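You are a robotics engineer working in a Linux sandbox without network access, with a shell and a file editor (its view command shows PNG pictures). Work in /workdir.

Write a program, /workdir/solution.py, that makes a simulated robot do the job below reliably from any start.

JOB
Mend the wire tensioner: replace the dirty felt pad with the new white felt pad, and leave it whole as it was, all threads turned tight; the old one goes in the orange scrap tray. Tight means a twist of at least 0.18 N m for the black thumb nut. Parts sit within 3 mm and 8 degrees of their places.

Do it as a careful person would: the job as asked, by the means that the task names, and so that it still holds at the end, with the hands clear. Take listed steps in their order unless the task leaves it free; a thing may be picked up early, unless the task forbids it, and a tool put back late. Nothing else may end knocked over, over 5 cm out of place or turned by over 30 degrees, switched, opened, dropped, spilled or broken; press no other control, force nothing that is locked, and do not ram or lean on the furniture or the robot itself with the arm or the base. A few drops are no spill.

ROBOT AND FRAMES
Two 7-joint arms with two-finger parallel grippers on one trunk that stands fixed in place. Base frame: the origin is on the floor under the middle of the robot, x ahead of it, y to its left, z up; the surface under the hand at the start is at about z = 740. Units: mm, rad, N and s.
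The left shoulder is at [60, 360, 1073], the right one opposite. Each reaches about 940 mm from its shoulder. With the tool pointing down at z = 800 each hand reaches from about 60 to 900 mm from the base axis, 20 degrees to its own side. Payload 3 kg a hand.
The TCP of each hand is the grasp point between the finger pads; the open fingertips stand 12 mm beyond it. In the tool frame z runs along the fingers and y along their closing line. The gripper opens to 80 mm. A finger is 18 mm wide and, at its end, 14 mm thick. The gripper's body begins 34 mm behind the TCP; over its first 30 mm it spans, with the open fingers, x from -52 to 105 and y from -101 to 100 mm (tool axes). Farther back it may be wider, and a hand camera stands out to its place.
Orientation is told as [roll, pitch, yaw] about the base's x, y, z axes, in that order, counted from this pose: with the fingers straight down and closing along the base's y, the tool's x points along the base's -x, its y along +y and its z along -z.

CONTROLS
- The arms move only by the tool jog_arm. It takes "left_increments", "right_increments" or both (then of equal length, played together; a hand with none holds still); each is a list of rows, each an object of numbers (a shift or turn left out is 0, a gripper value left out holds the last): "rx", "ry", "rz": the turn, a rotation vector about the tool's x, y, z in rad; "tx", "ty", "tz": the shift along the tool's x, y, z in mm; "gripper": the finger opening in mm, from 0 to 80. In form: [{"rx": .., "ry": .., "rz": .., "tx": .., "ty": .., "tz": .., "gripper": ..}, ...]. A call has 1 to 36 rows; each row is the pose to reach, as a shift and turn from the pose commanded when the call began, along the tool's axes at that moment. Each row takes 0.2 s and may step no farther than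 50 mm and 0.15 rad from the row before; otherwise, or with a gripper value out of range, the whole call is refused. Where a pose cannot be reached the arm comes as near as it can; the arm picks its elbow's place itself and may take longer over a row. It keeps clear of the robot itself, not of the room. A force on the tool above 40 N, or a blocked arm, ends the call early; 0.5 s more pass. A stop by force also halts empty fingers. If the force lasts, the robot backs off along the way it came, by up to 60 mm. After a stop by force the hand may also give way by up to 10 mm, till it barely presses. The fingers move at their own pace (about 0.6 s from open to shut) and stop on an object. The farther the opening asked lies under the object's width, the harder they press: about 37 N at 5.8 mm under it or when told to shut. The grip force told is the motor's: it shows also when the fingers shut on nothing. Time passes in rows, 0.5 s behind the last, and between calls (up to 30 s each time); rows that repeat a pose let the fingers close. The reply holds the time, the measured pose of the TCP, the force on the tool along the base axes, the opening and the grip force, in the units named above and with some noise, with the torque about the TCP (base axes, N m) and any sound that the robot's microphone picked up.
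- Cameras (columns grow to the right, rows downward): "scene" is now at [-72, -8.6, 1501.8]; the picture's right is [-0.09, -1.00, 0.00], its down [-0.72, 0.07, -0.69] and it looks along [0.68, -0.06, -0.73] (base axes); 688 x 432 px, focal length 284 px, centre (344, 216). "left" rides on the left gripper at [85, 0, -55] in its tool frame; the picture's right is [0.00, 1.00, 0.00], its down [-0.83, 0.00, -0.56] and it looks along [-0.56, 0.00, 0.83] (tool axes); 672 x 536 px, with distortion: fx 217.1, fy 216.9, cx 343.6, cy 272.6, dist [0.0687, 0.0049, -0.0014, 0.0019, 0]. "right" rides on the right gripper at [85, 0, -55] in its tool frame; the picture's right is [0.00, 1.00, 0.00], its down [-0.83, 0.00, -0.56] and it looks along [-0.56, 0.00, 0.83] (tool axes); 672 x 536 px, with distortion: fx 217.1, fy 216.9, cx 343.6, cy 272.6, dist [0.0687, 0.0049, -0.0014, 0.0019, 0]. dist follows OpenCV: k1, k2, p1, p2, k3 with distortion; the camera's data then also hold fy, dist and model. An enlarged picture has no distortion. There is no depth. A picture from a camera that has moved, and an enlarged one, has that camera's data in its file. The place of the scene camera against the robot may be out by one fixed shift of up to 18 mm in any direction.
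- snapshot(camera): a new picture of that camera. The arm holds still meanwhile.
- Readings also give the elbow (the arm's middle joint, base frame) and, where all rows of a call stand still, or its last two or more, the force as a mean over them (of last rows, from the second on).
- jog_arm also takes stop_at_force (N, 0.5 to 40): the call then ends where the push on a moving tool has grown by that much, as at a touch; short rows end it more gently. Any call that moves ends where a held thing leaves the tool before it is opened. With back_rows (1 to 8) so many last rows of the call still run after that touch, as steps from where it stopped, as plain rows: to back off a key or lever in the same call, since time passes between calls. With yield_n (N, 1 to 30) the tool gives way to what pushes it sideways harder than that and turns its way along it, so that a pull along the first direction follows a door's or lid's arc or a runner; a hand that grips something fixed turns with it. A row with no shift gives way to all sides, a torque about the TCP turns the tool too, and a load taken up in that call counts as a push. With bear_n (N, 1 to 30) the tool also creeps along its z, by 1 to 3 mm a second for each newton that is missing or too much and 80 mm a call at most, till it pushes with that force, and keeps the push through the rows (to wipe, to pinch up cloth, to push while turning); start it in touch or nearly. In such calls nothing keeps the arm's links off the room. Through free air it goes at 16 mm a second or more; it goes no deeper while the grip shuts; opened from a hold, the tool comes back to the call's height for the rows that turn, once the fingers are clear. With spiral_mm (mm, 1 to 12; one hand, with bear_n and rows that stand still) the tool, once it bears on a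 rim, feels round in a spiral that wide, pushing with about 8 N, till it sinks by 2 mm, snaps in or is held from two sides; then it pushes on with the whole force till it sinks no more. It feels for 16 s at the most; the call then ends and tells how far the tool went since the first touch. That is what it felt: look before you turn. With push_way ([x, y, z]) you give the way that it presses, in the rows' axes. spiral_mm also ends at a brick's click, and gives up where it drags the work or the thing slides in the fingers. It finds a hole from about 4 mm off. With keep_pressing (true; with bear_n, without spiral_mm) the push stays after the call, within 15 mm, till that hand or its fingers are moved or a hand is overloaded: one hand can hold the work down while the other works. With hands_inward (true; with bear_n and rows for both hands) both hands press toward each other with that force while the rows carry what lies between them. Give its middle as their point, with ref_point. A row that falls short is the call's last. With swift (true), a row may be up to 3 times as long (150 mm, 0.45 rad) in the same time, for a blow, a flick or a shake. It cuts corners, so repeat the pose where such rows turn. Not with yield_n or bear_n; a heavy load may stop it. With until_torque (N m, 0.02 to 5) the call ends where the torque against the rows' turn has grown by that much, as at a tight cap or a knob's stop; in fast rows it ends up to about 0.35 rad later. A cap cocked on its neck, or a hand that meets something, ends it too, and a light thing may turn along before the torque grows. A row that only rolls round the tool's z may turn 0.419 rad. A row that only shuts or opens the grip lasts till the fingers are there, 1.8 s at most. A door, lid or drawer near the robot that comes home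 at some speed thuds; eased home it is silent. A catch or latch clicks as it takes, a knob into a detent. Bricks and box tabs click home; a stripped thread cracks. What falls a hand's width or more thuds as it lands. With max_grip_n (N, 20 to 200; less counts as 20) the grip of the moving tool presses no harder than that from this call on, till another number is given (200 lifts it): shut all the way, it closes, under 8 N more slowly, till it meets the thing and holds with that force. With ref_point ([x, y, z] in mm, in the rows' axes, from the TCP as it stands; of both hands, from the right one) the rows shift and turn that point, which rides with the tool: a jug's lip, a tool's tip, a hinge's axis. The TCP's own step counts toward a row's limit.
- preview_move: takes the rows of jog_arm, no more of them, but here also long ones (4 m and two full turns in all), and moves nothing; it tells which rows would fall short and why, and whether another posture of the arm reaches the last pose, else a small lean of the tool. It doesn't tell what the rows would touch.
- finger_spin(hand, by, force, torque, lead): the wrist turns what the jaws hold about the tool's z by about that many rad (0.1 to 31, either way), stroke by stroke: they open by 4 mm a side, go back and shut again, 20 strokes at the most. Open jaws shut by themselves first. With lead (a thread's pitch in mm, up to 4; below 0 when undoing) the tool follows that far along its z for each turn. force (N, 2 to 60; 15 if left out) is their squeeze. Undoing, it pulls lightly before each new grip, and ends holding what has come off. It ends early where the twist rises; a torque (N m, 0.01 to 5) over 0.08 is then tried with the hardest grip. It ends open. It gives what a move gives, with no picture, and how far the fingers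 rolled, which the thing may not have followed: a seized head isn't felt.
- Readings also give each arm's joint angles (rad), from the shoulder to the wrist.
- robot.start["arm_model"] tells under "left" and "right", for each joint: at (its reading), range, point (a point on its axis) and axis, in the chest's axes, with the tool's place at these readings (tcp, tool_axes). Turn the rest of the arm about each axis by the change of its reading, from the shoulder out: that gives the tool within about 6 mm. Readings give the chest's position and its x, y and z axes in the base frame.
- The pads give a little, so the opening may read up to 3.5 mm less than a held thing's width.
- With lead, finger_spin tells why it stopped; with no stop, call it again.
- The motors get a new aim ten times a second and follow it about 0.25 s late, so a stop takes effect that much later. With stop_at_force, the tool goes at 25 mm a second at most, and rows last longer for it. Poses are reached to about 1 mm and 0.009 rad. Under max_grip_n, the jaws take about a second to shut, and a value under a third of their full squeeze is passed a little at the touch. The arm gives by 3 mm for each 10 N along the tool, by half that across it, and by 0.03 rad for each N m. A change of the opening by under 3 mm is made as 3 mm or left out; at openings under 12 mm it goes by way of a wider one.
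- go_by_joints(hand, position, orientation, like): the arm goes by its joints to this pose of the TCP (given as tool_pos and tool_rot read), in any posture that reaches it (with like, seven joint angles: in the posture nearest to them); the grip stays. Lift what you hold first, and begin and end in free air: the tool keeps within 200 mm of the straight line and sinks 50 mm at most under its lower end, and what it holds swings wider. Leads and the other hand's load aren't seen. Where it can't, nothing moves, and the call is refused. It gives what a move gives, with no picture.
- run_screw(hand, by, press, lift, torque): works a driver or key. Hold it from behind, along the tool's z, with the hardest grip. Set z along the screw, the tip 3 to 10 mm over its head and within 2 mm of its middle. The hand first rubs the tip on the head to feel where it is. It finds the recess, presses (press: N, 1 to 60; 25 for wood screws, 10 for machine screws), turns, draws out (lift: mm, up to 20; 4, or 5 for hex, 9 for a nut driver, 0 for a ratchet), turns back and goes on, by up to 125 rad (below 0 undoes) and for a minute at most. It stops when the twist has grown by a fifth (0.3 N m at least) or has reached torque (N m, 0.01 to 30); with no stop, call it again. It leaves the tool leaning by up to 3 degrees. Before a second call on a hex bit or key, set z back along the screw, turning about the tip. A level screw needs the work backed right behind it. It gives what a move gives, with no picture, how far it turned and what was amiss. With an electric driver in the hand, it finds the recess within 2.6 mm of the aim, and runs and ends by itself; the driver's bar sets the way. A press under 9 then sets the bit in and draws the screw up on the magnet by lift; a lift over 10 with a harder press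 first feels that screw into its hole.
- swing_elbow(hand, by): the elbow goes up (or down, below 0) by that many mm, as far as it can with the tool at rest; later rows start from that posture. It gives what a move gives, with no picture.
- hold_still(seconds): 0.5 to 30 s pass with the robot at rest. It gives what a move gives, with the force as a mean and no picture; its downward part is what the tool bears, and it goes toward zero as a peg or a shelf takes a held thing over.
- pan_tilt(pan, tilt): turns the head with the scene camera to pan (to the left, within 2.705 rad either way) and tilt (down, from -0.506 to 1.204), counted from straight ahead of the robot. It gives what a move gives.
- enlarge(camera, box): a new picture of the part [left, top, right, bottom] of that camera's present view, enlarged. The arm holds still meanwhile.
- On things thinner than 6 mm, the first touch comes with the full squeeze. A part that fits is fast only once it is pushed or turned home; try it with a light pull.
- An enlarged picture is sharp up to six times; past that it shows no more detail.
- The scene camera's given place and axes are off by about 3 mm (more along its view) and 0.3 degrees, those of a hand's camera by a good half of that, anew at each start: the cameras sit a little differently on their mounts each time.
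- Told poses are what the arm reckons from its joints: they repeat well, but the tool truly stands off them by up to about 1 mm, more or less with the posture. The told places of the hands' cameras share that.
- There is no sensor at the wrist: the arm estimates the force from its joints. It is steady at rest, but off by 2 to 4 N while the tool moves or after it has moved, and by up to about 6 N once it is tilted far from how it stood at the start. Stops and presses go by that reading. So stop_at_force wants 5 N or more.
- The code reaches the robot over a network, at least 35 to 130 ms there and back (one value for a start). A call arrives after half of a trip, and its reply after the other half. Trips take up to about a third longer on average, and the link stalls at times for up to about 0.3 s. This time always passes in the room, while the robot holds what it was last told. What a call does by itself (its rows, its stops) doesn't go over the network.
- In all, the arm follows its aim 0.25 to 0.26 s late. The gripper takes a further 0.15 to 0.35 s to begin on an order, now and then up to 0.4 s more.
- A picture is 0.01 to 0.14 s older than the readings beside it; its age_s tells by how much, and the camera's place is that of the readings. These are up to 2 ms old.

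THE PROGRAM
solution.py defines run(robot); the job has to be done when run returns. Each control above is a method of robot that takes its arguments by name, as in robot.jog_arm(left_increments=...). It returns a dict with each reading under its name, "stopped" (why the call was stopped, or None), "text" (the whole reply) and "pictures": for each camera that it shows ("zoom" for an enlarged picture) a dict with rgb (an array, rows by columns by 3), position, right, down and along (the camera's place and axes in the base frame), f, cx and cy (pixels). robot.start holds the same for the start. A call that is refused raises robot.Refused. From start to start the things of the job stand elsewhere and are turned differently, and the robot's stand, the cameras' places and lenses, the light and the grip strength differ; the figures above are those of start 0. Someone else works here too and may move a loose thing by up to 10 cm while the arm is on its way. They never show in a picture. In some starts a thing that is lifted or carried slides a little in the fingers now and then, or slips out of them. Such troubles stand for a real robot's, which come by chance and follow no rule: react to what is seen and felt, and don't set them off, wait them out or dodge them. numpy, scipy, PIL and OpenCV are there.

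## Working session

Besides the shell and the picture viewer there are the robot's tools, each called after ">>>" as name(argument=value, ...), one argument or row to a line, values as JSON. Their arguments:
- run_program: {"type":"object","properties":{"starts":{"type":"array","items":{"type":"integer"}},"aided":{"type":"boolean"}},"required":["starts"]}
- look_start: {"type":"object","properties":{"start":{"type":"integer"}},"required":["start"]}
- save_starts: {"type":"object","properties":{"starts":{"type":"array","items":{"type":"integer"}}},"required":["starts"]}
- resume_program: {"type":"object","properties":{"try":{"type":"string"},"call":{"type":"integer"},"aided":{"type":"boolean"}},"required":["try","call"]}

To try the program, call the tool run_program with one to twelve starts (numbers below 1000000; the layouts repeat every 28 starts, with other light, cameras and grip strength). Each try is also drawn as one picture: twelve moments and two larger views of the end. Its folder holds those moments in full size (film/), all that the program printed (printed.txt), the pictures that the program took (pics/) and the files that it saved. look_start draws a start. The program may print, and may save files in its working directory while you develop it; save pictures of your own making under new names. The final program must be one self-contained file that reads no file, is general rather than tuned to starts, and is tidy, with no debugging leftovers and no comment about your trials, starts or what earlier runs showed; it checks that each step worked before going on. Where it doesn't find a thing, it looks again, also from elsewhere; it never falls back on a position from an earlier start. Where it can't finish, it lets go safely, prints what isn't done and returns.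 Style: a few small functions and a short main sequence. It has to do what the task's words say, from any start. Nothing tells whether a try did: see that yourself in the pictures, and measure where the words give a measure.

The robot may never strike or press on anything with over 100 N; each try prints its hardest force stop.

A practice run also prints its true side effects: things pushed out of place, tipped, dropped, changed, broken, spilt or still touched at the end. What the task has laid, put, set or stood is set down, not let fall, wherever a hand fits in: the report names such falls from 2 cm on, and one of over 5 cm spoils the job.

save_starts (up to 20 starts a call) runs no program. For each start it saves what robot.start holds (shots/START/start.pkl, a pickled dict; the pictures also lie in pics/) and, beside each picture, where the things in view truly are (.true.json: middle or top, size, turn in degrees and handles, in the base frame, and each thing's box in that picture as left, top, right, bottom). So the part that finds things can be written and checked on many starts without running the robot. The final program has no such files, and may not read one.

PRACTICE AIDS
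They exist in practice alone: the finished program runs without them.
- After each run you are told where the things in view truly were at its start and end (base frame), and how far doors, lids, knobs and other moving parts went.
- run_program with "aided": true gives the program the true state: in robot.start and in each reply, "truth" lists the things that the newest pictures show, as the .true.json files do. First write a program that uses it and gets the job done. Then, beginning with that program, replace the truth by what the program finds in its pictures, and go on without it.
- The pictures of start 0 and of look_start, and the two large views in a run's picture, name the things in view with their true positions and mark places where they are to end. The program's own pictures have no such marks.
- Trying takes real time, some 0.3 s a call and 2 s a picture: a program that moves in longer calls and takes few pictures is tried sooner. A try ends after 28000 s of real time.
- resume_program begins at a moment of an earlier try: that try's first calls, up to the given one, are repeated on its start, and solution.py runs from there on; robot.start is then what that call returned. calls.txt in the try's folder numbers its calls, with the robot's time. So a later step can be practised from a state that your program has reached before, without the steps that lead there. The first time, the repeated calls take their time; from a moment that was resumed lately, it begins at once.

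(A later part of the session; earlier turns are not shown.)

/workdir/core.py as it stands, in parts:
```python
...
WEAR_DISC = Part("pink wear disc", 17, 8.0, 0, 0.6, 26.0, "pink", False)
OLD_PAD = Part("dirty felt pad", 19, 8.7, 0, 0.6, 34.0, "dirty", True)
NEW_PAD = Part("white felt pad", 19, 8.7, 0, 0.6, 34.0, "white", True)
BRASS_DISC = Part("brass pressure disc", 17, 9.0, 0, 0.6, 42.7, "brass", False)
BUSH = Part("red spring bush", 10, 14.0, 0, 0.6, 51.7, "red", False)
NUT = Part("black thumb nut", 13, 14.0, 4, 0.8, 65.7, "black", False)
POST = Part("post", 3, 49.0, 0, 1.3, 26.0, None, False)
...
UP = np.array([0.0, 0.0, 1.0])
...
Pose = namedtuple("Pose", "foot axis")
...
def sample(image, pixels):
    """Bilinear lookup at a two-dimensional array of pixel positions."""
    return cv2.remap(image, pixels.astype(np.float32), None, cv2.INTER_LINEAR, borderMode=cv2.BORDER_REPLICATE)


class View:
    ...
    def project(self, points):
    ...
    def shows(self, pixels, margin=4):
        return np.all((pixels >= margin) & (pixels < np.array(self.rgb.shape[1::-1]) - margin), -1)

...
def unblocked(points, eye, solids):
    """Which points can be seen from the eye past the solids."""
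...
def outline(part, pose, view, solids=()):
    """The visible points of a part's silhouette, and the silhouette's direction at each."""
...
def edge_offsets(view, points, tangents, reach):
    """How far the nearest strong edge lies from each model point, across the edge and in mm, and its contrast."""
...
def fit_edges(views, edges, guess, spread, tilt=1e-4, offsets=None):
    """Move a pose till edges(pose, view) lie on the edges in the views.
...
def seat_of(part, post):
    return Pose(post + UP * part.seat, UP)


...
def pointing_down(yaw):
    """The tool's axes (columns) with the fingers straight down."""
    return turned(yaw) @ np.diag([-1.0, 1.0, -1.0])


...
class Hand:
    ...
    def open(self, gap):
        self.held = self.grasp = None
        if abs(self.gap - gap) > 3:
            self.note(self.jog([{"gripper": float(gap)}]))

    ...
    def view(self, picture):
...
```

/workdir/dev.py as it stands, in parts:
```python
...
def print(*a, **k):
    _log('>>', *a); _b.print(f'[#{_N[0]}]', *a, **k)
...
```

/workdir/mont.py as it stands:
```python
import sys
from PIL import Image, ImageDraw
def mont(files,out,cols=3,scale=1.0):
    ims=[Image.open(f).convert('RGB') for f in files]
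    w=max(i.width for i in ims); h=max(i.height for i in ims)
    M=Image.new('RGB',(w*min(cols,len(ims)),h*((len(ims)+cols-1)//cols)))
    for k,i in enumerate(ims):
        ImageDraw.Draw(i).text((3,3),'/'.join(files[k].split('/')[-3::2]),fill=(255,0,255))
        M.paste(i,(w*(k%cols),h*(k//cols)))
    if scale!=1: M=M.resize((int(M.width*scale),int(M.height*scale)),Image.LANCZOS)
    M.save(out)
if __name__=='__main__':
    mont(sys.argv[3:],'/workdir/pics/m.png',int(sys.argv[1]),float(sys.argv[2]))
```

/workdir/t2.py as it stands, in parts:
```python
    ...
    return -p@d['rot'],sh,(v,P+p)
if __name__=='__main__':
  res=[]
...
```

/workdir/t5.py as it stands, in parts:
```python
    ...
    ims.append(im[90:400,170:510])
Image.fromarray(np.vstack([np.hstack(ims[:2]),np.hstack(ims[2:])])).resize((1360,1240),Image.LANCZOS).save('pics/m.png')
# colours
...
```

```bash
cd /workdir; ls runs/013_start0; cut -c1-210 runs/013_start0/log.txt | head -185
```

```text
calls.txt
film
film.png
log.pkl
log.txt
pics
printed.txt
solution.py
  #1 2.4 jog_ go<travel<rest r [479.9, -420.0, 1000.5] y0.0 gap 80.1 g0.0   
  #2 5.2 jog_ go<travel<survey<get_ready l [490.0, 60.0, 1100.2] y0.0 gap 80.1 g0.0   
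  #3 5.2 snap look<survey<get_ready l [490.0, 60.0, 1100.2] y0.0 gap 80.1 g0.0   
  #4 6.5 jog_ open<calibrate<get_ready l [490.2, 60.2, 1100.2] y0.0 gap 60.1 g0.2   
  #5 6.5 enla zoom<calibrate<get_ready l [490.2, 60.2, 1100.2] y0.0 gap 60.1 g0.2   
  #6 7.7 jog_ go<travel<survey<locate_post l [490.2, 60.2, 1100.2] y0.0 gap 60.1 g0.1   
  #7 7.7 snap look<survey<locate_post<get_ready l [490.2, 60.2, 1100.2] y0.0 gap 60.1 g0.1   
  #8 10.3 jog_ go<travel<view_post<locate_post l [602.4, 98.9, 849.7] y0.0 gap 60.1 g0.1   
  #9 10.3 enla zoom<view_post<locate_post<get_ready l [602.4, 98.9, 849.7] y0.0 gap 60.1 g0.1   
     post n5 ok [603.32  98.09 739.29] d[ 0.56 -1.02 -0.71] share 0.98 TRUE [603.0, 98.0, 770.0] tilt 0 z[766.0, 774.0]
  #10 12.8 jog_ go<travel<survey<free_spot l [489.3, 60.5, 1099.5] y0.0 gap 60.1 g0.2   
  #11 12.8 snap look<survey<free_spot<take_off l [489.3, 60.5, 1099.5] y0.0 gap 60.1 g0.2   
  #12 15.4 jog_ go<travel<view_post<locate_post l [604.1, 98.1, 849.4] y0.0 gap 60.1 g0.1   
  #13 15.4 enla zoom<view_post<locate_post<find_on_post l [604.1, 98.1, 849.4] y0.0 gap 60.1 g0.1   
     post n4 ok [602.98  98.5  739.28] d[-0.34  0.41 -0.01] share 0.99 TRUE [603.0, 98.0, 770.0] tilt 0 z[766.0, 774.0]
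     part black thumb nut ok [602.95  98.51 804.97] d[-0.03  0.01 -0.01] tilt 0.0 share 1.00 col 1.00 TRUE [603.0, 98.0, 813.0] tilt 0 z[806.0, 820.0]
  #14 17.0 jog_ open<take_hold<fetch<take_off l [604.0, 97.9, 849.6] y0.0 gap 42.0 g0.0   
  #15 17.9 jog_ go<align<take_hold<fetch l [602.9, 97.9, 849.6] y0.0 gap 42.0 g0.1   
  #16 18.9 jog_ go<align<take_hold<fetch l [603.2, 98.8, 849.6] y0.0 gap 42.0 g0.1   
  #17 21.0 jog_ lower<take_hold<fetch<take_off l [603.1, 98.4, 817.8] y0.0 gap 42.0 g0.0 {'stop_at_force': 7.0}  
  #18 21.0 enla zoom<take_hold<fetch<take_off l [603.1, 98.4, 817.8] y0.0 gap 42.0 g0.0   
     part black thumb nut ok [603.19  98.17 805.03] d[ 0.24 -0.34  0.06] tilt 0.0 share 0.85 col 1.00 TRUE [603.0, 98.0, 813.0] tilt 0 z[806.0, 820.0]
  #19 22.5 jog_ grip<take_hold<fetch<take_off l [603.1, 98.2, 817.9] y0.0 gap 25.1 g36.7 {'max_grip_n': 35}  
  #20 87.3 fing spin<unscrew<fetch<take_off l [603.1, 98.2, 822.4] y1.934 gap 39.2 g0.1 {'by': -20.0, 'lead': -1.0, 'force': 30}  ['fingers rolled: -14.486', 'strokes: 6']
  #21 162.0 fing spin<unscrew<fetch<take_off l [602.9, 98.5, 826.2] y1.943 gap 38.9 g0.1 {'by': -20.0, 'lead': -1.0, 'force': 30}  ['fingers rolled: -15.708', 'strokes: 6']
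  #22 207.2 fing spin<unscrew<fetch<take_off l [603.0, 98.7, 833.3] y1.948 gap 24.9 g28.0 {'by': -20.0, 'lead': -1.0, 'force': 30} STOP it has come off its thread and is still held ['fingers rolled: -9.425', 's
  #23 208.7 jog_ go<fetch<take_off l [603.3, 99.2, 836.9] y1.948 gap 24.9 g36.9   
  #24 209.7 jog_ go<rise<fetch<take_off l [602.7, 98.9, 850.4] y1.948 gap 24.9 g36.7   
  #25 213.5 jog_ go<travel<set_down<take_off l [488.3, 155.5, 850.0] y0.005 gap 24.9 g36.5   
  #26 217.6 jog_ lower<travel<set_down<take_off l [488.2, 155.8, 766.0] y0.007 gap 24.9 g36.6 {'stop_at_force': 7.0}  
  #27 219.9 jog_ lower<set_down<take_off l [488.3, 155.8, 756.3] y0.007 gap 24.9 g36.0 {'stop_at_force': 5.0} STOP  9 (left hand): the force on the tool changed by as much as was asked; 
  #28 221.2 jog_ lower<set_down<take_off l [488.3, 155.6, 756.3] y0.007 gap 24.9 g36.7 {'stop_at_force': 5.0} STOP  3 (left hand): the force on the tool changed by as much as was asked; 
  #29 222.3 jog_ open<set_down<take_off l [488.3, 155.6, 756.2] y0.007 gap 35.9 g0.1   
  #30 223.5 jog_ go<rise<set_down<take_off l [487.6, 155.9, 781.2] y0.007 gap 35.9 g0.1   
  #31 225.2 jog_ go<rise<travel<find_at l [487.3, 156.2, 849.8] y0.007 gap 35.9 g0.0   
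  #32 226.2 jog_ go<travel<find_at<take_off l [488.5, 156.0, 849.6] y-0.002 gap 35.9 g0.0   
  #33 229.1 jog_ lower<travel<find_at<take_off l [488.6, 155.5, 799.3] y-0.002 gap 35.9 g0.0 {'stop_at_force': 7.0}  
  #34 229.1 enla zoom<find_at<take_off l [488.6, 155.5, 799.3] y-0.002 gap 35.9 g0.0   
     part black thumb nut ok [487.92 155.53 740.38] d[-0.56 -0.21  0.38] tilt 0.0 share 0.99 col 1.00 TRUE [489.0, 155.0, 747.0] tilt 0 z[740.0, 754.0]
  #35 230.7 jog_ go<rise<travel<survey l [488.2, 156.2, 850.2] y-0.002 gap 35.9 g0.2   
  #36 233.1 jog_ go<travel<survey<free_spot l [488.8, 59.5, 1100.4] y-0.002 gap 35.9 g0.0   
  #37 233.1 snap look<survey<free_spot<take_off l [488.8, 59.5, 1100.4] y-0.002 gap 35.9 g0.0   
  #38 235.7 jog_ go<travel<view_post<locate_post l [603.5, 98.4, 849.8] y-0.002 gap 35.9 g0.1   
  #39 235.7 enla zoom<view_post<locate_post<find_on_post l [603.5, 98.4, 849.8] y-0.002 gap 35.9 g0.1   
     post n3 ok [603.24  98.54 739.28] d[ 0.27  0.04 -0.01] share 0.99 TRUE [603.0, 98.0, 770.0] tilt 0 z[766.0, 774.0]
     part red spring bush ok [603.26  98.54 790.97] d[ 0.02  0.   -0.01] tilt 0.0 share 1.00 col 0.85 TRUE [603.0, 98.0, 799.0] tilt 0 z[792.0, 806.0]
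  #40 236.8 jog_ go<align<take_hold<fetch l [603.4, 98.2, 850.0] y-0.002 gap 35.9 g0.0   
  #41 239.4 jog_ lower<take_hold<fetch<take_off l [603.4, 98.4, 805.2] y-0.002 gap 35.9 g0.1 {'stop_at_force': 7.0}  
  #42 239.4 enla zoom<take_hold<fetch<take_off l [603.4, 98.4, 805.2] y-0.002 gap 35.9 g0.1   
     part red spring bush ok [602.79  98.52 790.97] d[-0.47 -0.02  0.  ] tilt 0.0 share 1.00 col 0.74 TRUE [603.0, 98.0, 799.0] tilt 0 z[792.0, 806.0]
  #43 240.8 jog_ grip<take_hold<fetch<take_off l [603.4, 98.3, 805.4] y-0.002 gap 19.1 g37.0 {'max_grip_n': 35}  
  #44 243.2 jog_ go<fetch<take_off l [603.5, 98.3, 836.3] y-0.002 gap 19.1 g36.9   
  #45 244.1 jog_ go<rise<fetch<take_off l [603.4, 98.5, 849.6] y-0.002 gap 19.1 g36.9   
  #46 245.7 jog_ go<travel<set_down<take_off l [487.9, 58.1, 849.9] y0.001 gap 19.1 g36.9   
  #47 249.8 jog_ lower<travel<set_down<take_off l [488.3, 58.5, 765.6] y0.001 gap 19.1 g37.0 {'stop_at_force': 7.0}  
  #48 252.6 jog_ lower<set_down<take_off l [488.0, 57.7, 753.7] y0.001 gap 19.1 g36.7 {'stop_at_force': 5.0} STOP  11 (left hand): the force on the tool changed by as much as was asked 
  #49 253.8 jog_ lower<set_down<take_off l [488.2, 58.4, 753.8] y0.001 gap 19.1 g37.3 {'stop_at_force': 5.0} STOP  3 (left hand): the force on the tool changed by as much as was asked; 
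  #50 254.7 jog_ open<set_down<take_off l [488.2, 58.4, 753.8] y0.0 gap 30.1 g0.0   
  #51 255.8 jog_ go<rise<set_down<take_off l [487.6, 57.7, 778.7] y0.0 gap 30.1 g0.1   
  #52 257.6 jog_ go<rise<travel<find_at l [487.9, 57.8, 849.4] y0.002 gap 30.1 g0.0   
  #53 258.6 jog_ go<travel<find_at<take_off l [488.1, 58.7, 849.5] y0.002 gap 30.1 g0.1   
  #54 261.5 jog_ lower<travel<find_at<take_off l [487.6, 58.5, 799.7] y0.002 gap 30.1 g0.0 {'stop_at_force': 7.0}  
  #55 261.5 enla zoom<find_at<take_off l [487.6, 58.5, 799.7] y0.002 gap 30.1 g0.0   
     part red spring bush ok [487.14  55.78 739.5 ] d[-0.43 -2.82 -0.5 ] tilt 0.0 share 1.00 col 1.00 TRUE [487.0, 56.0, 747.0] tilt 0 z[740.0, 754.0]
  #56 263.1 jog_ go<rise<travel<survey l [487.5, 58.4, 850.1] y0.0 gap 30.1 g0.0   
  #57 265.5 jog_ go<travel<survey<free_spot l [489.1, 61.5, 1100.2] y0.002 gap 30.1 g0.0   
  #58 265.5 snap look<survey<free_spot<take_off l [489.1, 61.5, 1100.2] y0.002 gap 30.1 g0.0   
  #59 268.1 jog_ go<travel<view_post<locate_post l [603.1, 98.5, 849.5] y0.0 gap 30.1 g0.0   
  #60 268.1 enla zoom<view_post<locate_post<find_on_post l [603.1, 98.5, 849.5] y0.0 gap 30.1 g0.0   
     post n2 ok [603.18  98.7  739.29] d[-0.06  0.16 -0.01] share 0.95 TRUE [603.0, 98.0, 770.0] tilt 0 z[766.0, 774.0]
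     part brass pressure disc ok [603.37  98.71 782.01] d[0.19 0.01 0.02] tilt 0.0 share 1.00 col 0.89 TRUE [603.0, 98.0, 787.0] tilt 0 z[783.0, 792.0]
  #61 269.4 jog_ open<take_hold<fetch<take_off l [603.1, 98.4, 849.7] y0.0 gap 50.2 g0.1   
  #62 270.4 jog_ go<align<take_hold<fetch l [603.8, 98.1, 849.6] y0.0 gap 50.2 g0.0   
  #63 271.3 jog_ go<align<take_hold<fetch l [603.9, 98.0, 849.7] y0.0 gap 50.2 g0.1   
  #64 272.3 jog_ go<align<take_hold<fetch l [603.1, 98.7, 850.0] y0.0 gap 50.2 g0.0   
  #65 275.2 jog_ lower<take_hold<fetch<take_off l [603.4, 99.1, 796.1] y0.0 gap 50.2 g0.0 {'stop_at_force': 7.0}  
  #66 275.2 enla zoom<take_hold<fetch<take_off l [603.4, 99.1, 796.1] y0.0 gap 50.2 g0.0   
     part brass pressure disc ok [603.4   98.37 782.07] d[ 0.03 -0.34  0.07] tilt 0.0 share 0.95 col 0.89 TRUE [603.0, 98.0, 787.0] tilt 0 z[783.0, 792.0]
  #67 277.2 jog_ grip<take_hold<fetch<take_off l [603.3, 98.9, 796.1] y0.0 gap 33.0 g36.8 {'max_grip_n': 35}  
  #68 280.2 jog_ go<fetch<take_off l [603.3, 98.8, 836.0] y0.0 gap 33.0 g36.8   
  #69 281.1 jog_ go<rise<fetch<take_off l [603.4, 98.8, 849.8] y0.0 gap 33.0 g37.1   
  #70 282.9 jog_ go<travel<set_down<take_off l [439.7, 104.2, 849.7] y0.0 gap 33.0 g36.9   
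  #71 287.0 jog_ lower<travel<set_down<take_off l [440.4, 103.6, 765.8] y0.0 gap 33.0 g36.6 {'stop_at_force': 7.0}  
  #72 289.8 jog_ lower<set_down<take_off l [440.4, 103.3, 753.2] y-0.002 gap 33.0 g37.0 {'stop_at_force': 5.0} STOP  11 (left hand): the force on the tool changed by as much as was asked 
  #73 291.1 jog_ lower<set_down<take_off l [441.0, 103.6, 753.1] y0.0 gap 33.0 g36.4 {'stop_at_force': 5.0} STOP  4 (left hand): the force on the tool changed by as much as was asked; 
  #74 292.3 jog_ open<set_down<take_off l [439.8, 103.8, 753.2] y0.0 gap 44.0 g0.1   
  #75 293.4 jog_ go<rise<set_down<take_off l [439.4, 104.1, 777.8] y0.0 gap 44.0 g0.1   
  #76 295.3 jog_ go<rise<travel<find_at l [439.2, 103.8, 849.5] y0.002 gap 44.0 g0.0   
  #77 296.2 jog_ go<travel<find_at<take_off l [440.8, 102.6, 850.1] y-0.002 gap 44.0 g0.0   
  #78 299.2 jog_ lower<travel<find_at<take_off l [441.0, 102.9, 799.5] y-0.002 gap 44.0 g0.0 {'stop_at_force': 7.0}  
  #79 299.2 enla zoom<find_at<take_off l [441.0, 102.9, 799.5] y-0.002 gap 44.0 g0.0   
     part brass pressure disc ok [439.58 104.26 739.05] d[-1.49  1.2  -0.95] tilt 0.0 share 1.00 col 1.00 TRUE [439.0, 104.0, 744.0] tilt 0 z[740.0, 749.0]
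  #80 300.8 jog_ go<rise<rest l [441.0, 103.3, 850.2] y-0.002 gap 44.0 g0.0   
  #81 303.8 jog_ go<travel<rest l [481.0, 419.6, 1000.7] y-0.004 gap 44.0 g0.0   
  #82 306.7 jog_ go<travel<survey<get_ready r [489.7, -59.1, 1099.6] y0.0 gap 80.1 g0.0   
  #83 306.7 snap look<survey<get_ready r [489.7, -59.1, 1099.6] y0.0 gap 80.1 g0.0   
  #84 308.0 jog_ open<calibrate<get_ready r [489.7, -59.4, 1099.7] y0.0 gap 60.1 g0.1   
  #85 308.0 enla zoom<calibrate<get_ready r [489.7, -59.4, 1099.7] y0.0 gap 60.1 g0.1   
  #86 311.0 jog_ go<travel<view_post<locate_post r [603.0, 98.6, 850.6] y0.0 gap 60.1 g0.0   
  #87 311.0 enla zoom<view_post<locate_post<get_ready r [603.0, 98.6, 850.6] y0.0 gap 60.1 g0.0   
     post n2 ok [602.49  98.79 740.04] d[-0.69  0.09  0.04] share 0.74 TRUE [603.0, 99.0, 770.0] tilt 0 z[766.0, 774.0]
  #88 312.1 jog_ go<travel<view_post<locate_post r [603.0, 98.4, 850.5] y0.0 gap 60.1 g0.0   
  #89 312.1 enla zoom<view_post<locate_post<find_on_post r [603.0, 98.4, 850.5] y0.0 gap 60.1 g0.0   
     post n1 ok [602.13  98.24 740.04] d[-0.35 -0.54 -0.  ] share 0.86 TRUE [603.0, 99.0, 770.0] tilt 0 z[766.0, 774.0]
     part dirty felt pad ok [602.34  98.68 773.97] d[ 0.21  0.44 -0.06] tilt 0.0 share 1.00 col 0.92 TRUE [603.0, 99.0, 778.0] tilt 0 z[774.0, 783.0]
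  #90 313.2 jog_ open<take_hold<fetch<scrap r [603.0, 98.4, 850.6] y0.0 gap 53.9 g0.2   
  #91 314.2 jog_ go<align<take_hold<fetch r [602.0, 98.8, 850.4] y0.0 gap 53.9 g0.2   
  #92 317.5 jog_ lower<take_hold<fetch<scrap r [602.0, 99.6, 787.7] y0.0 gap 53.9 g0.1 {'stop_at_force': 7.0}  
  #93 317.5 enla zoom<take_hold<fetch<scrap r [602.0, 99.6, 787.7] y0.0 gap 53.9 g0.1   
     part dirty felt pad ok [601.9   98.93 773.88] d[-0.44  0.25 -0.09] tilt 0.0 share 0.97 col 0.82 TRUE [603.0, 99.0, 778.0] tilt 0 z[774.0, 783.0]
  #94 319.6 jog_ grip<take_hold<fetch<scrap r [602.4, 98.6, 787.5] y0.0 gap 31.5 g16.0 {'max_grip_n': 20}  
  #95 322.9 jog_ go<fetch<scrap r [602.4, 99.5, 837.4] y-0.002 gap 31.0 g18.2   
  #96 323.9 jog_ go<rise<fetch<scrap r [602.4, 99.4, 849.6] y-0.002 gap 31.0 g18.1   
  #97 327.0 jog_ go<travel<locate_tray<scrap r [665.2, -287.8, 900.7] y0.0 gap 31.0 g18.1   
  #98 327.0 snap look<locate_tray<scrap r [665.2, -287.8, 900.7] y0.0 gap 31.0 g18.1   
  #99 328.3 jog_ go<travel<set_down<scrap r [648.5, -290.3, 849.6] y0.0 gap 31.0 g18.5   
  #100 332.2 jog_ lower<travel<set_down<scrap r [648.9, -290.4, 769.9] y0.0 gap 31.0 g18.0 {'stop_at_force': 7.0}  
  #101 335.0 jog_ lower<set_down<scrap r [649.4, -290.6, 757.7] y0.0 gap 31.0 g18.0 {'stop_at_force': 5.0} STOP  11 (right hand): the force on the tool changed by as much as was aske 
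  #102 336.3 jog_ lower<set_down<scrap r [648.9, -290.5, 757.7] y0.0 gap 31.0 g18.5 {'stop_at_force': 5.0} STOP  4 (right hand): the force on the tool changed by as much as was asked 
  #103 337.3 jog_ open<set_down<scrap r [648.9, -290.4, 757.7] y0.0 gap 48.2 g0.0   
  #104 338.4 jog_ go<rise<set_down<scrap r [649.1, -290.2, 782.1] y0.0 gap 48.2 g0.1   
  #105 340.2 jog_ go<rise<travel<find_at r [648.7, -290.3, 849.9] y0.0 gap 48.2 g0.0   
  #106 341.1 jog_ go<travel<find_at<scrap r [648.8, -290.3, 849.8] y0.0 gap 48.2 g0.1   
  #107 343.9 jog_ lower<travel<find_at<scrap r [648.6, -289.8, 803.4] y0.0 gap 48.2 g0.1 {'stop_at_force': 7.0}  
  #108 343.9 enla zoom<find_at<scrap r [648.6, -289.8, 803.4] y0.0 gap 48.2 g0.1   
     part dirty felt pad ok [ 649.37 -290.44  743.78] d[ 0.98 -0.24 -0.22] tilt 0.0 share 1.00 col 0.96 TRUE [650.0, -290.0, 748.0] tilt 0 z[744.0, 753.0]
  #109 345.6 jog_ go<rise<rest r [648.2, -290.3, 850.3] y0.002 gap 48.2 g0.0   
  #110 347.9 jog_ go<travel<rest r [479.6, -420.1, 999.7] y0.002 gap 48.2 g0.1   
  #111 351.0 jog_ go<travel<survey<views l [489.6, 59.7, 1099.6] y-0.004 gap 44.0 g0.0   
  #112 351.0 snap look<survey<views<sightings l [489.6, 59.7, 1099.6] y-0.004 gap 44.0 g0.0   
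  #113 351.0 enla zoom<sightings<find<put_on l [489.6, 59.7, 1099.6] y-0.004 gap 44.0 g0.0   
     part white felt pad ok [641.01 259.54 745.24] d[-2.99 -2.46  1.24] tilt 0.0 share 0.87 col 1.00 TRUE [641.0, 258.0, 750.0] tilt 0 z[746.0, 755.0]
  #114 354.3 jog_ go<travel<find_at<find l [640.9, 259.7, 849.9] y-0.125 gap 44.0 g0.0   
  #115 357.0 jog_ lower<travel<find_at<find l [641.2, 260.0, 804.2] y-0.125 gap 44.0 g0.2 {'stop_at_force': 7.0}  
  #116 357.0 enla zoom<find_at<find<put_on l [641.2, 260.0, 804.2] y-0.125 gap 44.0 g0.2   
     part white felt pad ok [641.01 258.05 745.66] d[-0.   -1.49  0.42] tilt 0.0 share 1.00 col 1.00 TRUE [641.0, 258.0, 750.0] tilt 0 z[746.0, 755.0]
  #117 358.1 jog_ open<take_hold<fetch<put_on l [641.2, 259.9, 804.2] y-0.125 gap 54.1 g0.0   
  #118 359.0 jog_ go<align<take_hold<fetch l [641.0, 257.5, 804.3] y-0.125 gap 54.1 g0.0   
  #119 360.0 jog_ go<align<take_hold<fetch l [641.0, 257.6, 804.3] y-0.126 gap 54.1 g0.0   
  #120 360.9 jog_ go<align<take_hold<fetch l [641.0, 258.9, 804.2] y-0.126 gap 54.1 g0.0   
  #121 361.9 jog_ go<align<take_hold<fetch l [640.9, 257.8, 804.2] y-0.126 gap 54.1 g0.0   
  #122 364.4 jog_ lower<take_hold<fetch<put_on l [641.2, 258.0, 759.8] y-0.127 gap 54.1 g0.1 {'stop_at_force': 7.0}  
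  #123 364.4 enla zoom<take_hold<fetch<put_on l [641.2, 258.0, 759.8] y-0.127 gap 54.1 g0.1   
     part white felt pad NO [641.   258.3  745.68] d[-0.01  0.25  0.02] tilt 0.0 share 1.00 col 0.11 TRUE [641.0, 258.0, 750.0] tilt 0 z[746.0, 755.0]
>> put_on, white felt pad: the white felt pad is not between the fingers
  #124 366.6 jog_ go<rise<recover l [641.7, 258.8, 850.2] y-0.126 gap 54.1 g0.1   
  #125 367.6 jog_ go<travel<find_at<find l [641.0, 258.4, 850.1] y-0.127 gap 54.1 g0.1   
  #126 370.3 jog_ lower<travel<find_at<find l [640.9, 258.2, 804.6] y-0.127 gap 54.1 g0.1 {'stop_at_force': 7.0}  
  #127 370.3 enla zoom<find_at<find<put_on l [640.9, 258.2, 804.6] y-0.127 gap 54.1 g0.1   
     part white felt pad ok [641.12 258.31 745.96] d[0.1  0.26 0.29] tilt 0.0 share 1.00 col 1.00 TRUE [641.0, 258.0, 750.0] tilt 0 z[746.0, 755.0]
  #128 371.4 jog_ go<align<take_hold<fetch l [640.9, 258.1, 804.7] y-0.127 gap 54.1 g0.1   
  #129 373.9 jog_ lower<take_hold<fetch<put_on l [641.1, 258.0, 759.6] y-0.127 gap 54.1 g0.1 {'stop_at_force': 7.0}  
  #130 373.9 enla zoom<take_hold<fetch<put_on l [641.1, 258.0, 759.6] y-0.127 gap 54.1 g0.1   
     part white felt pad ok [640.31 258.39 745.85] d[-0.81  0.08 -0.11] tilt 0.0 share 0.84 col 0.31 TRUE [641.0, 258.0, 750.0] tilt 0 z[746.0, 755.0]
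  #131 374.9 jog_ go<align<take_hold<fetch l [640.0, 257.9, 759.9] y-0.127 gap 54.1 g0.1   
  #132 375.9 jog_ go<align<take_hold<fetch l [640.3, 259.1, 759.7] y-0.127 gap 54.1 g0.0   
  #133 376.9 jog_ go<align<take_hold<fetch l [640.0, 258.1, 760.0] y-0.127 gap 54.1 g0.0   
  #134 377.8 jog_ go<align<take_hold<fetch l [640.2, 258.6, 760.1] y-0.128 gap 54.1 g0.0   
  #135 379.9 jog_ grip<take_hold<fetch<put_on l [640.2, 258.6, 760.1] y-0.128 gap 31.5 g17.8 {'max_grip_n': 20}  
  #136 382.1 jog_ go<rise<fetch<put_on l [640.4, 258.3, 850.1] y-0.128 gap 31.2 g17.1   
  #137 383.8 jog_ go<travel<view_post<locate_post l [601.9, 98.3, 850.3] y-0.007 gap 31.2 g17.1   
  #138 383.8 enla zoom<view_post<locate_post<slide_on l [601.9, 98.3, 850.3] y-0.007 gap 31.2 g17.1   
     part white felt pad NO [602.02  97.89 836.05] d[-0.01 -0.02 -0.  ] tilt 0.7 share 0.20 col 0.00 TRUE [602.0, 98.0, 841.0] tilt 1 z[836.0, 846.0]
     part white felt pad NO [603.66  95.1  836.51] d[ 1.63 -2.8   0.46] tilt 9.7 share 0.66 col 0.00 TRUE [602.0, 98.0, 841.0] tilt 1 z[836.0, 846.0]
>> put_on, white felt pad: the white felt pad sits badly in the fingers
  #139 386.3 jog_ go<travel<survey<free_spot l [489.8, 60.1, 1100.2] y0.004 gap 31.2 g16.9   
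  #140 386.3 snap look<survey<free_spot<recover l [489.8, 60.1, 1100.2] y0.004 gap 31.2 g16.9   
  #141 389.1 jog_ go<travel<set_down<recover l [488.6, 244.7, 849.9] y0.002 gap 31.2 g17.3   
  #142 393.3 jog_ lower<travel<set_down<recover l [488.6, 244.1, 766.1] y0.002 gap 31.2 g16.8 {'stop_at_force': 7.0}  
  #143 396.0 jog_ lower<set_down<recover l [488.9, 243.9, 754.0] y0.002 gap 31.2 g17.5 {'stop_at_force': 5.0} STOP  11 (left hand): the force on the tool changed by as much as was asked 
  #144 397.4 jog_ lower<set_down<recover l [488.9, 243.7, 754.0] y0.004 gap 31.2 g17.0 {'stop_at_force': 5.0} STOP  4 (left hand): the force on the tool changed by as much as was asked; 
  #145 398.3 jog_ open<set_down<recover l [489.0, 243.8, 753.9] y0.004 gap 48.4 g0.1   
  #146 399.4 jog_ go<rise<set_down<recover l [488.7, 244.1, 778.8] y0.004 gap 48.4 g0.2   
  #147 401.2 jog_ go<rise<recover l [488.5, 244.0, 849.9] y0.004 gap 48.4 g0.1   
  #148 402.1 jog_ go<travel<find_at<find l [489.4, 243.8, 849.7] y-0.003 gap 48.4 g0.1   
  #149 405.1 jog_ lower<travel<find_at<find l [489.9, 243.5, 799.0] y-0.004 gap 48.4 g0.0 {'stop_at_force': 7.0}  
  #150 405.1 enla zoom<find_at<find<put_on l [489.9, 243.5, 799.0] y-0.004 gap 48.4 g0.0   
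     part white felt pad ok [489.7  243.87 739.66] d[ 0.61  0.44 -0.34] tilt 0.0 share 0.99 col 1.00 TRUE [490.0, 244.0, 744.0] tilt 0 z[740.0, 749.0]
  #151 406.1 jog_ open<take_hold<fetch<put_on l [489.9, 243.5, 799.1] y-0.004 gap 54.3 g0.0   
  #152 407.1 jog_ go<align<take_hold<fetch l [489.9, 243.5, 799.1] y-0.004 gap 54.3 g0.1   
  #153 408.1 jog_ go<align<take_hold<fetch l [489.9, 243.5, 799.1] y-0.004 gap 54.3 g0.1   
  #154 409.0 jog_ go<align<take_hold<fetch l [489.4, 244.6, 799.1] y-0.004 gap 54.3 g0.1   
  #155 409.9 jog_ go<align<take_hold<fetch l [489.4, 243.6, 799.2] y-0.004 gap 54.3 g0.0   
  #156 412.7 jog_ lower<take_hold<fetch<put_on l [489.7, 243.3, 753.9] y-0.005 gap 54.3 g0.0 {'stop_at_force': 7.0}  
  #157 412.7 enla zoom<take_hold<fetch<put_on l [489.7, 243.3, 753.9] y-0.005 gap 54.3 g0.0   
```

```bash
cd /workdir; cat > show.py <<'E'
import sys, pickle, cv2, numpy as np, importlib
import core
from core import *
PARTS={p.name:p for p in (WEAR_DISC,OLD_PAD,NEW_PAD,BRASS_DISC,BUSH,NUT,POST)}
class FakeHand(Hand):
    def __init__(s,d):
        s.pos=np.array(d['pos'],float); s.axes=Rotation.from_euler('xyz',d['rot']).as_matrix()@pointing_down(0)
        s.gap=d['gap']; s.mount=d['mount']; s.bench_colour=d['bench']; s.held=None
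def load(run):
    import glob
    L=pickle.load(open(glob.glob(f'runs/{run}*/log.pkl')[0],'rb'))
    return {d['n']:d for d in L}
def view_of(d):
    pic=dict(d['pic'],rgb=cv2.imdecode(d['pic']['rgb'],1))
    h=FakeHand(d); return h.view(pic),h
def draw(d,fits=True,extra=()):
    v,h=view_of(d); im=np.ascontiguousarray(v.rgb.astype(np.uint8))
    items=list(extra)
    for f in d.get('fits',[]) if fits else []:
        if f[0]=='post':
            for n in f[2]+['post']: items.append((PARTS[n],seat_of(PARTS[n],f[1]),(0,255,255)))
        else: items.append((PARTS[f[0]],Pose(f[1],f[2]),(0,255,0) if f[4] else (255,0,0)))
    for part,pose,c in items:
        for p in v.project(outline(part,pose,v)[0]): cv2.circle(im,tuple(np.round(p).astype(int)),1,c,-1)
    cv2.putText(im,f"{d['n']} {d['who'][1]}",(4,16),0,0.6,(255,0,255),2)
    return im
def sheet(ims,cols=3,w=520,out='pics/m.png'):
    ims=[cv2.resize(i,(w,int(w*0.8)),interpolation=cv2.INTER_AREA) for i in ims]
    cols=min(cols,len(ims))
    ims+= [np.zeros_like(ims[0])]*(-len(ims)%cols)
    cv2.imwrite(out,np.vstack([np.hstack(ims[i:i+cols]) for i in range(0,len(ims),cols)])[...,::-1])
if __name__=='__main__':
    ims=[];fits=True
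    for a in sys.argv[1:]:
        if a=='-n': fits=False
        elif '_' in a: L=load(a)
        else: ims.append(draw(L[int(a)],fits))
    sheet(ims,3 if len(ims)!=4 else 2, 520 if len(ims)>4 or len(ims)==3 else 672)
E
python3 show.py 013_ 116 123 130 138 157 93
```

```text
(no output)
```

View /workdir/pics/m.png

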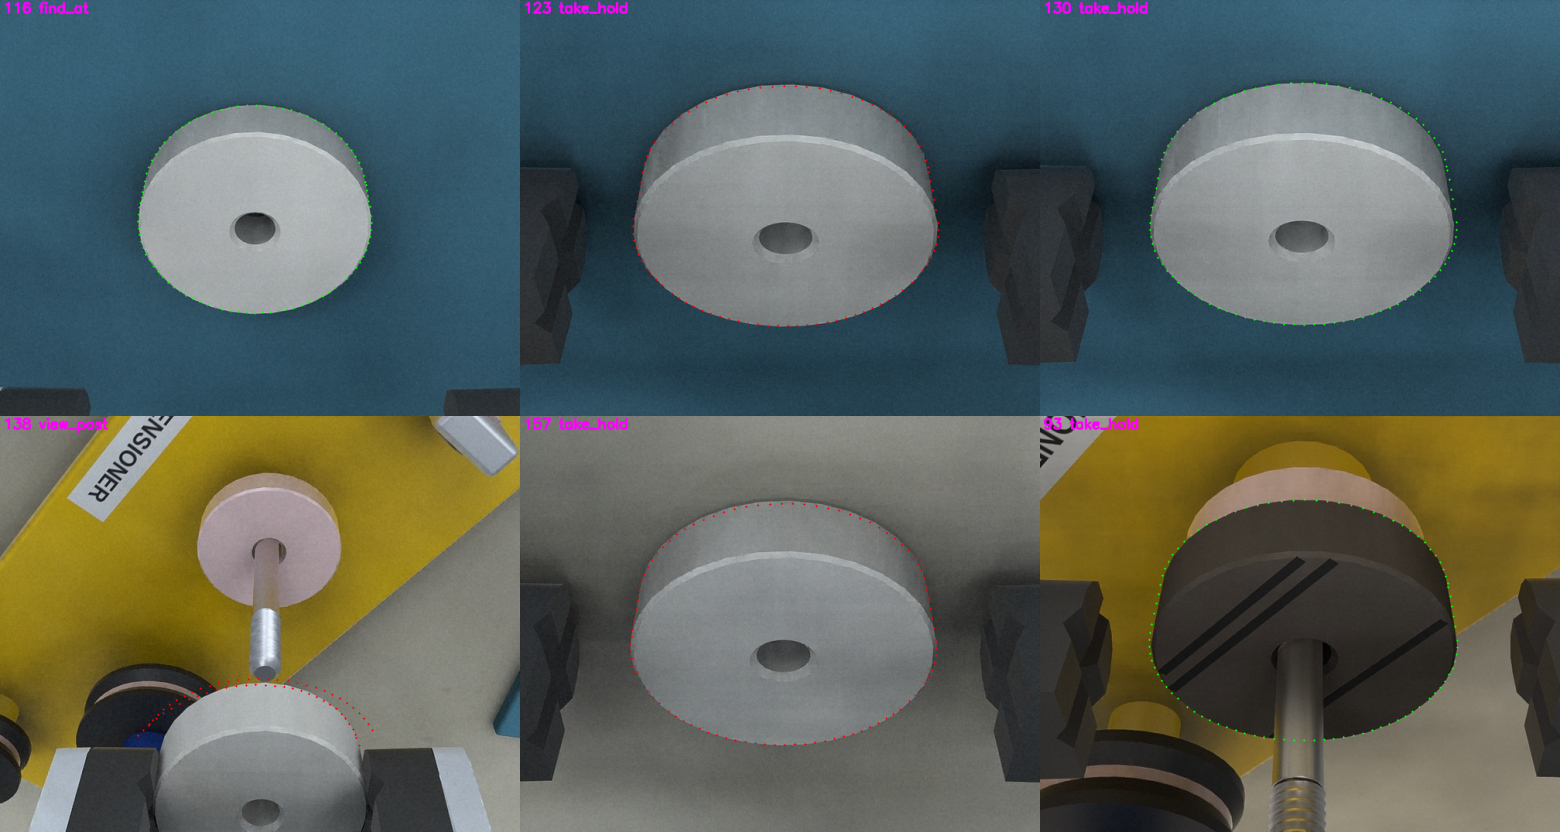

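```bash
cd /workdir; cat > cols.py <<'E'
import sys
from show import *
import glob, collections
acc=collections.defaultdict(list)
for pat in sys.argv[1:]:
  for f in sorted(glob.glob(f'runs/{pat}*/log.pkl')):
    for d in pickle.load(open(f,'rb')):
        for fit in d.get('fits',[]):
            if fit[0]=='post' or fit[3]<0.8: continue
            v,h=view_of(d); part=PARTS[fit[0]]; pose=Pose(fit[1],fit[2])
            across = np.linalg.svd(pose.axis[None])[2][1:]
            angle = np.linspace(0, 2 * np.pi, 24, endpoint=False)
            ring = np.c_[np.cos(angle), np.sin(angle)] @ across
            face = pose.foot + pose.axis * part.height + ring * part.radius * np.array([0.6, 0.7])[:, None, None]
            c=np.log((sample(v.rgb,v.project(face))+4)/(v.bench_colour+4)).reshape(-1,3)
            c=np.median(np.c_[c[:,0]-c[:,1],c[:,2]-c[:,1],c[:,1]],0)
            acc[(fit[0],d['who'][1])].append(c)
for k in sorted(acc):
    a=np.array(acc[k]); print(k,len(a),np.round(a.min(0),2),np.round(a.max(0),2))
E
python3 cols.py 013_
cat > t6.py <<'E'
from show import *
L=load('013_'); d=L[138]; v,h=view_of(d)
S0=None
for sx in (1,1.02,1.04,1.06):
  for sy in (0.80,0.82,0.84,0.86):
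    S=h.axes@np.diag([sx,sy,1])@h.axes.T
    def edges(pose,view):
        import copy
        w=copy.copy(view); w.origin=pose.foot+np.linalg.solve(S,view.origin-pose.foot); w.solids=[]; w.shows=lambda p,m=4: np.ones(len(p),bool)
        p,t=outline(NEW_PAD,pose,w)
        p=pose.foot+(p-pose.foot)@S; t=t@S
        ok=view.shows(view.project(p))&unblocked(p,view.origin,view.solids)
        return p[ok],t[ok]
    pose,share=fit_edges([v],edges,Pose(np.array([602.02,97.89,836.05]),UP),(0.1,1,0.1))
    p,t=edges(pose,v); m,c=edge_offsets(v,p,t,1.0)
    print(sx,sy,np.round(pose.foot,2),round(share,2),np.round(np.sqrt(np.mean(m**2)),2))
E
python3 t6.py
```

```text
('black thumb nut', 'find_at') 1 [-0.08  0.16 -1.38] [-0.08  0.16 -1.38]
('black thumb nut', 'take_hold') 1 [-0.04  0.07 -1.27] [-0.04  0.07 -1.27]
('black thumb nut', 'view_post') 1 [-0.08  0.15 -1.37] [-0.08  0.15 -1.37]
('brass pressure disc', 'find_at') 1 [ 0.2  -0.83 -0.53] [ 0.2  -0.83 -0.53]
('brass pressure disc', 'take_hold') 1 [ 0.22 -0.79 -0.41] [ 0.22 -0.79 -0.41]
('brass pressure disc', 'view_post') 1 [ 0.2  -0.85 -0.68] [ 0.2  -0.85 -0.68]
('dirty felt pad', 'find_at') 1 [ 0.05  0.03 -0.89] [ 0.05  0.03 -0.89]
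('dirty felt pad', 'take_hold') 1 [ 0.03  0.03 -1.19] [ 0.03  0.03 -1.19]
('dirty felt pad', 'view_post') 1 [ 0.05  0.03 -0.83] [ 0.05  0.03 -0.83]
('red spring bush', 'find_at') 1 [ 1.3 -0.  -1.4] [ 1.3 -0.  -1.4]
('red spring bush', 'take_hold') 1 [ 0.67  0.05 -1.21] [ 0.67  0.05 -1.21]
('red spring bush', 'view_post') 1 [ 1.21  0.03 -1.37] [ 1.21  0.03 -1.37]
('white felt pad', 'find_at') 6 [-0.02  0.06  0.17] [-0.02  0.06  0.28]
('white felt pad', 'sightings') 1 [-0.02  0.06  0.47] [-0.02  0.06  0.47]
('white felt pad', 'take_hold') 6 [-0.03  0.05 -0.07] [-0.02  0.06  0.04]
1 0.8 [602.02  98.13 836.05] 0.54 0.39
1 0.82 [602.02  97.94 836.05] 0.56 0.4
1 0.84 [602.02  97.7  836.05] 0.44 0.53
1 0.86 [602.03  97.46 836.05] 0.5 0.46
1.02 0.8 [602.02  98.13 836.05] 0.52 0.51
1.02 0.82 [602.02  97.83 836.05] 0.51 0.58
1.02 0.84 [602.02  97.48 836.05] 0.53 0.53
1.02 0.86 [602.02  97.46 836.05] 0.43 0.48
1.04 0.8 [602.02  98.11 836.05] 0.49 0.49
1.04 0.82 [602.02  97.93 836.05] 0.42 0.5
1.04 0.84 [602.02  97.51 836.05] 0.45 0.5
1.04 0.86 [602.02  97.59 836.05] 0.36 0.47
1.06 0.8 [602.02  98.12 836.05] 0.41 0.5
1.06 0.82 [602.02  97.83 836.05] 0.35 0.51
1.06 0.84 [602.02  97.5  836.05] 0.39 0.45
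1.06 0.86 [602.02  97.55 836.05] 0.33 0.5
```

```bash
cd /workdir; ls runs/005_start0/pics runs/006_start0/pics runs/007_start0/pics | tr '\n' ' '; python3 - <<'E'
from show import *
L=load('013_'); d=L[138]; im=draw(d,False)
a=cv2.resize(im[320:,140:540],None,fx=3,fy=3,interpolation=cv2.INTER_CUBIC)
cv2.imwrite('pics/m.png',a[...,::-1])
E
```

```text
runs/005_start0/pics: 031_zoom.json 031_zoom.png 034_zoom.json 034_zoom.png 039_zoom.json 039_zoom.png 044_zoom.json 044_zoom.png 046_zoom.json 046_zoom.png 048_zoom.json 048_zoom.png 054_zoom.json 054_zoom.png 058_zoom.json 058_zoom.png 060_zoom.json 060_zoom.png 062_zoom.json 062_zoom.png 068_zoom.json 068_zoom.png 074_zoom.json 074_zoom.png 076_zoom.json 076_zoom.png 079_zoom.json 079_zoom.png 084_zoom.json 084_zoom.png  runs/006_start0/pics: 095_zoom.json 095_zoom.png 097_zoom.json 097_zoom.png 099_zoom.json 099_zoom.png 108_zoom.json 108_zoom.png 110_zoom.json 110_zoom.png 112_zoom.json 112_zoom.png 121_zoom.json 121_zoom.png 123_zoom.json 123_zoom.png 125_zoom.json 125_zoom.png 133_zoom.json 133_zoom.png 135_zoom.json 135_zoom.png 138_zoom.json 138_zoom.png 141_zoom.json 141_zoom.png 144_zoom.json 144_zoom.png  runs/007_start0/pics: 097_zoom.json 097_zoom.png 102_zoom.json 102_zoom.png 108_zoom.json 108_zoom.png 113_zoom.json 113_zoom.png 119_zoom.json 119_zoom.png 125_zoom.json 125_zoom.png 130_zoom.json 130_zoom.png 141_zoom.json 141_zoom.png 146_zoom.json 146_zoom.png 152_zoom.json 152_zoom.png 157_zoom.json 157_zoom.png 162_zoom.json 162_zoom.png 168_zoom.json 168_zoom.png 173_zoom.json 173_zoom.png 184_zoom.json 184_zoom.png 189_zoom.json 189_zoom.png 195_zoom.json 195_zoom.png 200_zoom.json 200_zoom.png 205_zoom.json 205_zoom.png 211_zoom.json 211_zoom.png 216_zoom.json 216_zoom.png 
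```

View /workdir/pics/m.png

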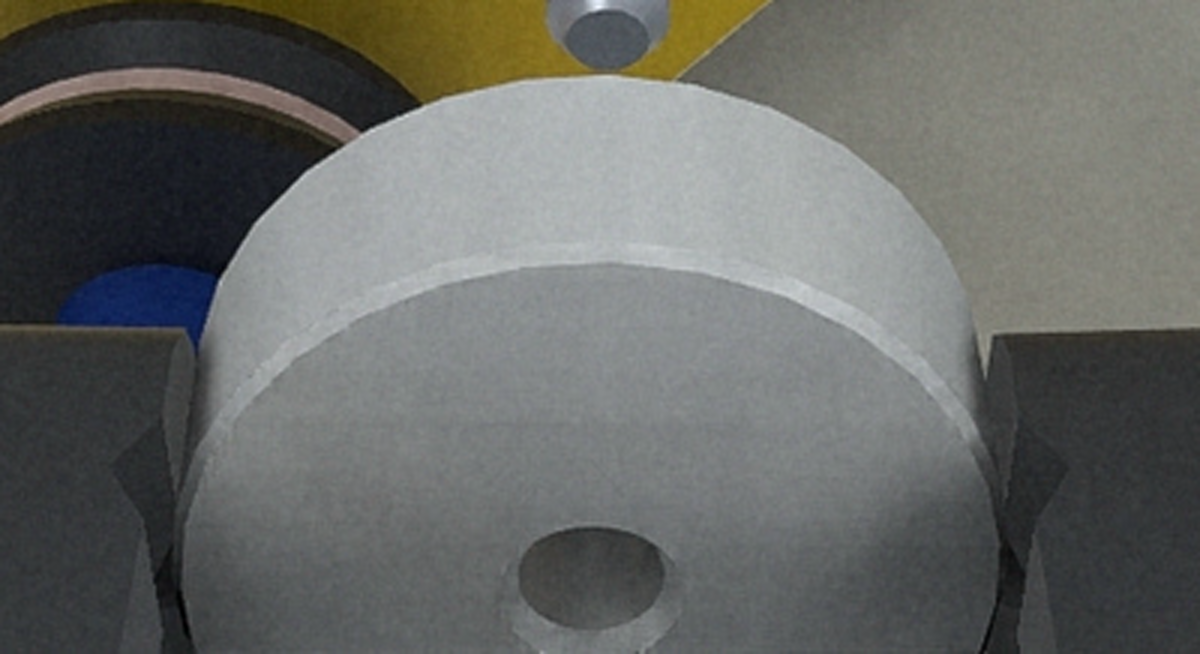

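```bash
cd /workdir; python3 mont.py 3 0.75 runs/006_start0/pics/095_zoom.png runs/006_start0/pics/097_zoom.png runs/006_start0/pics/099_zoom.png runs/005_start0/pics/076_zoom.png runs/005_start0/pics/079_zoom.png runs/007_start0/pics/097_zoom.png; grep -n "" runs/006_start0/calls.txt | sed -n 88,101p | cut -c1-150; cat runs/006_start0/pics/097_zoom.json
```

```text
88:88 283.7 s jog_arm
89:89 285.5 s jog_arm
90:90 286.8 s jog_arm
91:91 288.8 s jog_arm
92:92 289.7 s jog_arm
93:93 289.8 s enlarge
94:94 292.4 s jog_arm
95:95 292.5 s enlarge
96:96 293.6 s jog_arm
97:97 293.7 s enlarge
98:98 294.6 s jog_arm
99:99 296.4 s jog_arm
100:100 297.7 s jog_arm
101:101 300.1 s jog_arm
{"position": [518.4, 99.4, 884.1], "right": [-0.0015, 1.0, 0.001], "down": [0.8286, 0.0007, 0.5598], "along": [0.5598, 0.0017, -0.8286], "f": 914.9, "cx": 345.3, "cy": -21.8, "age_s": 0.025}
```

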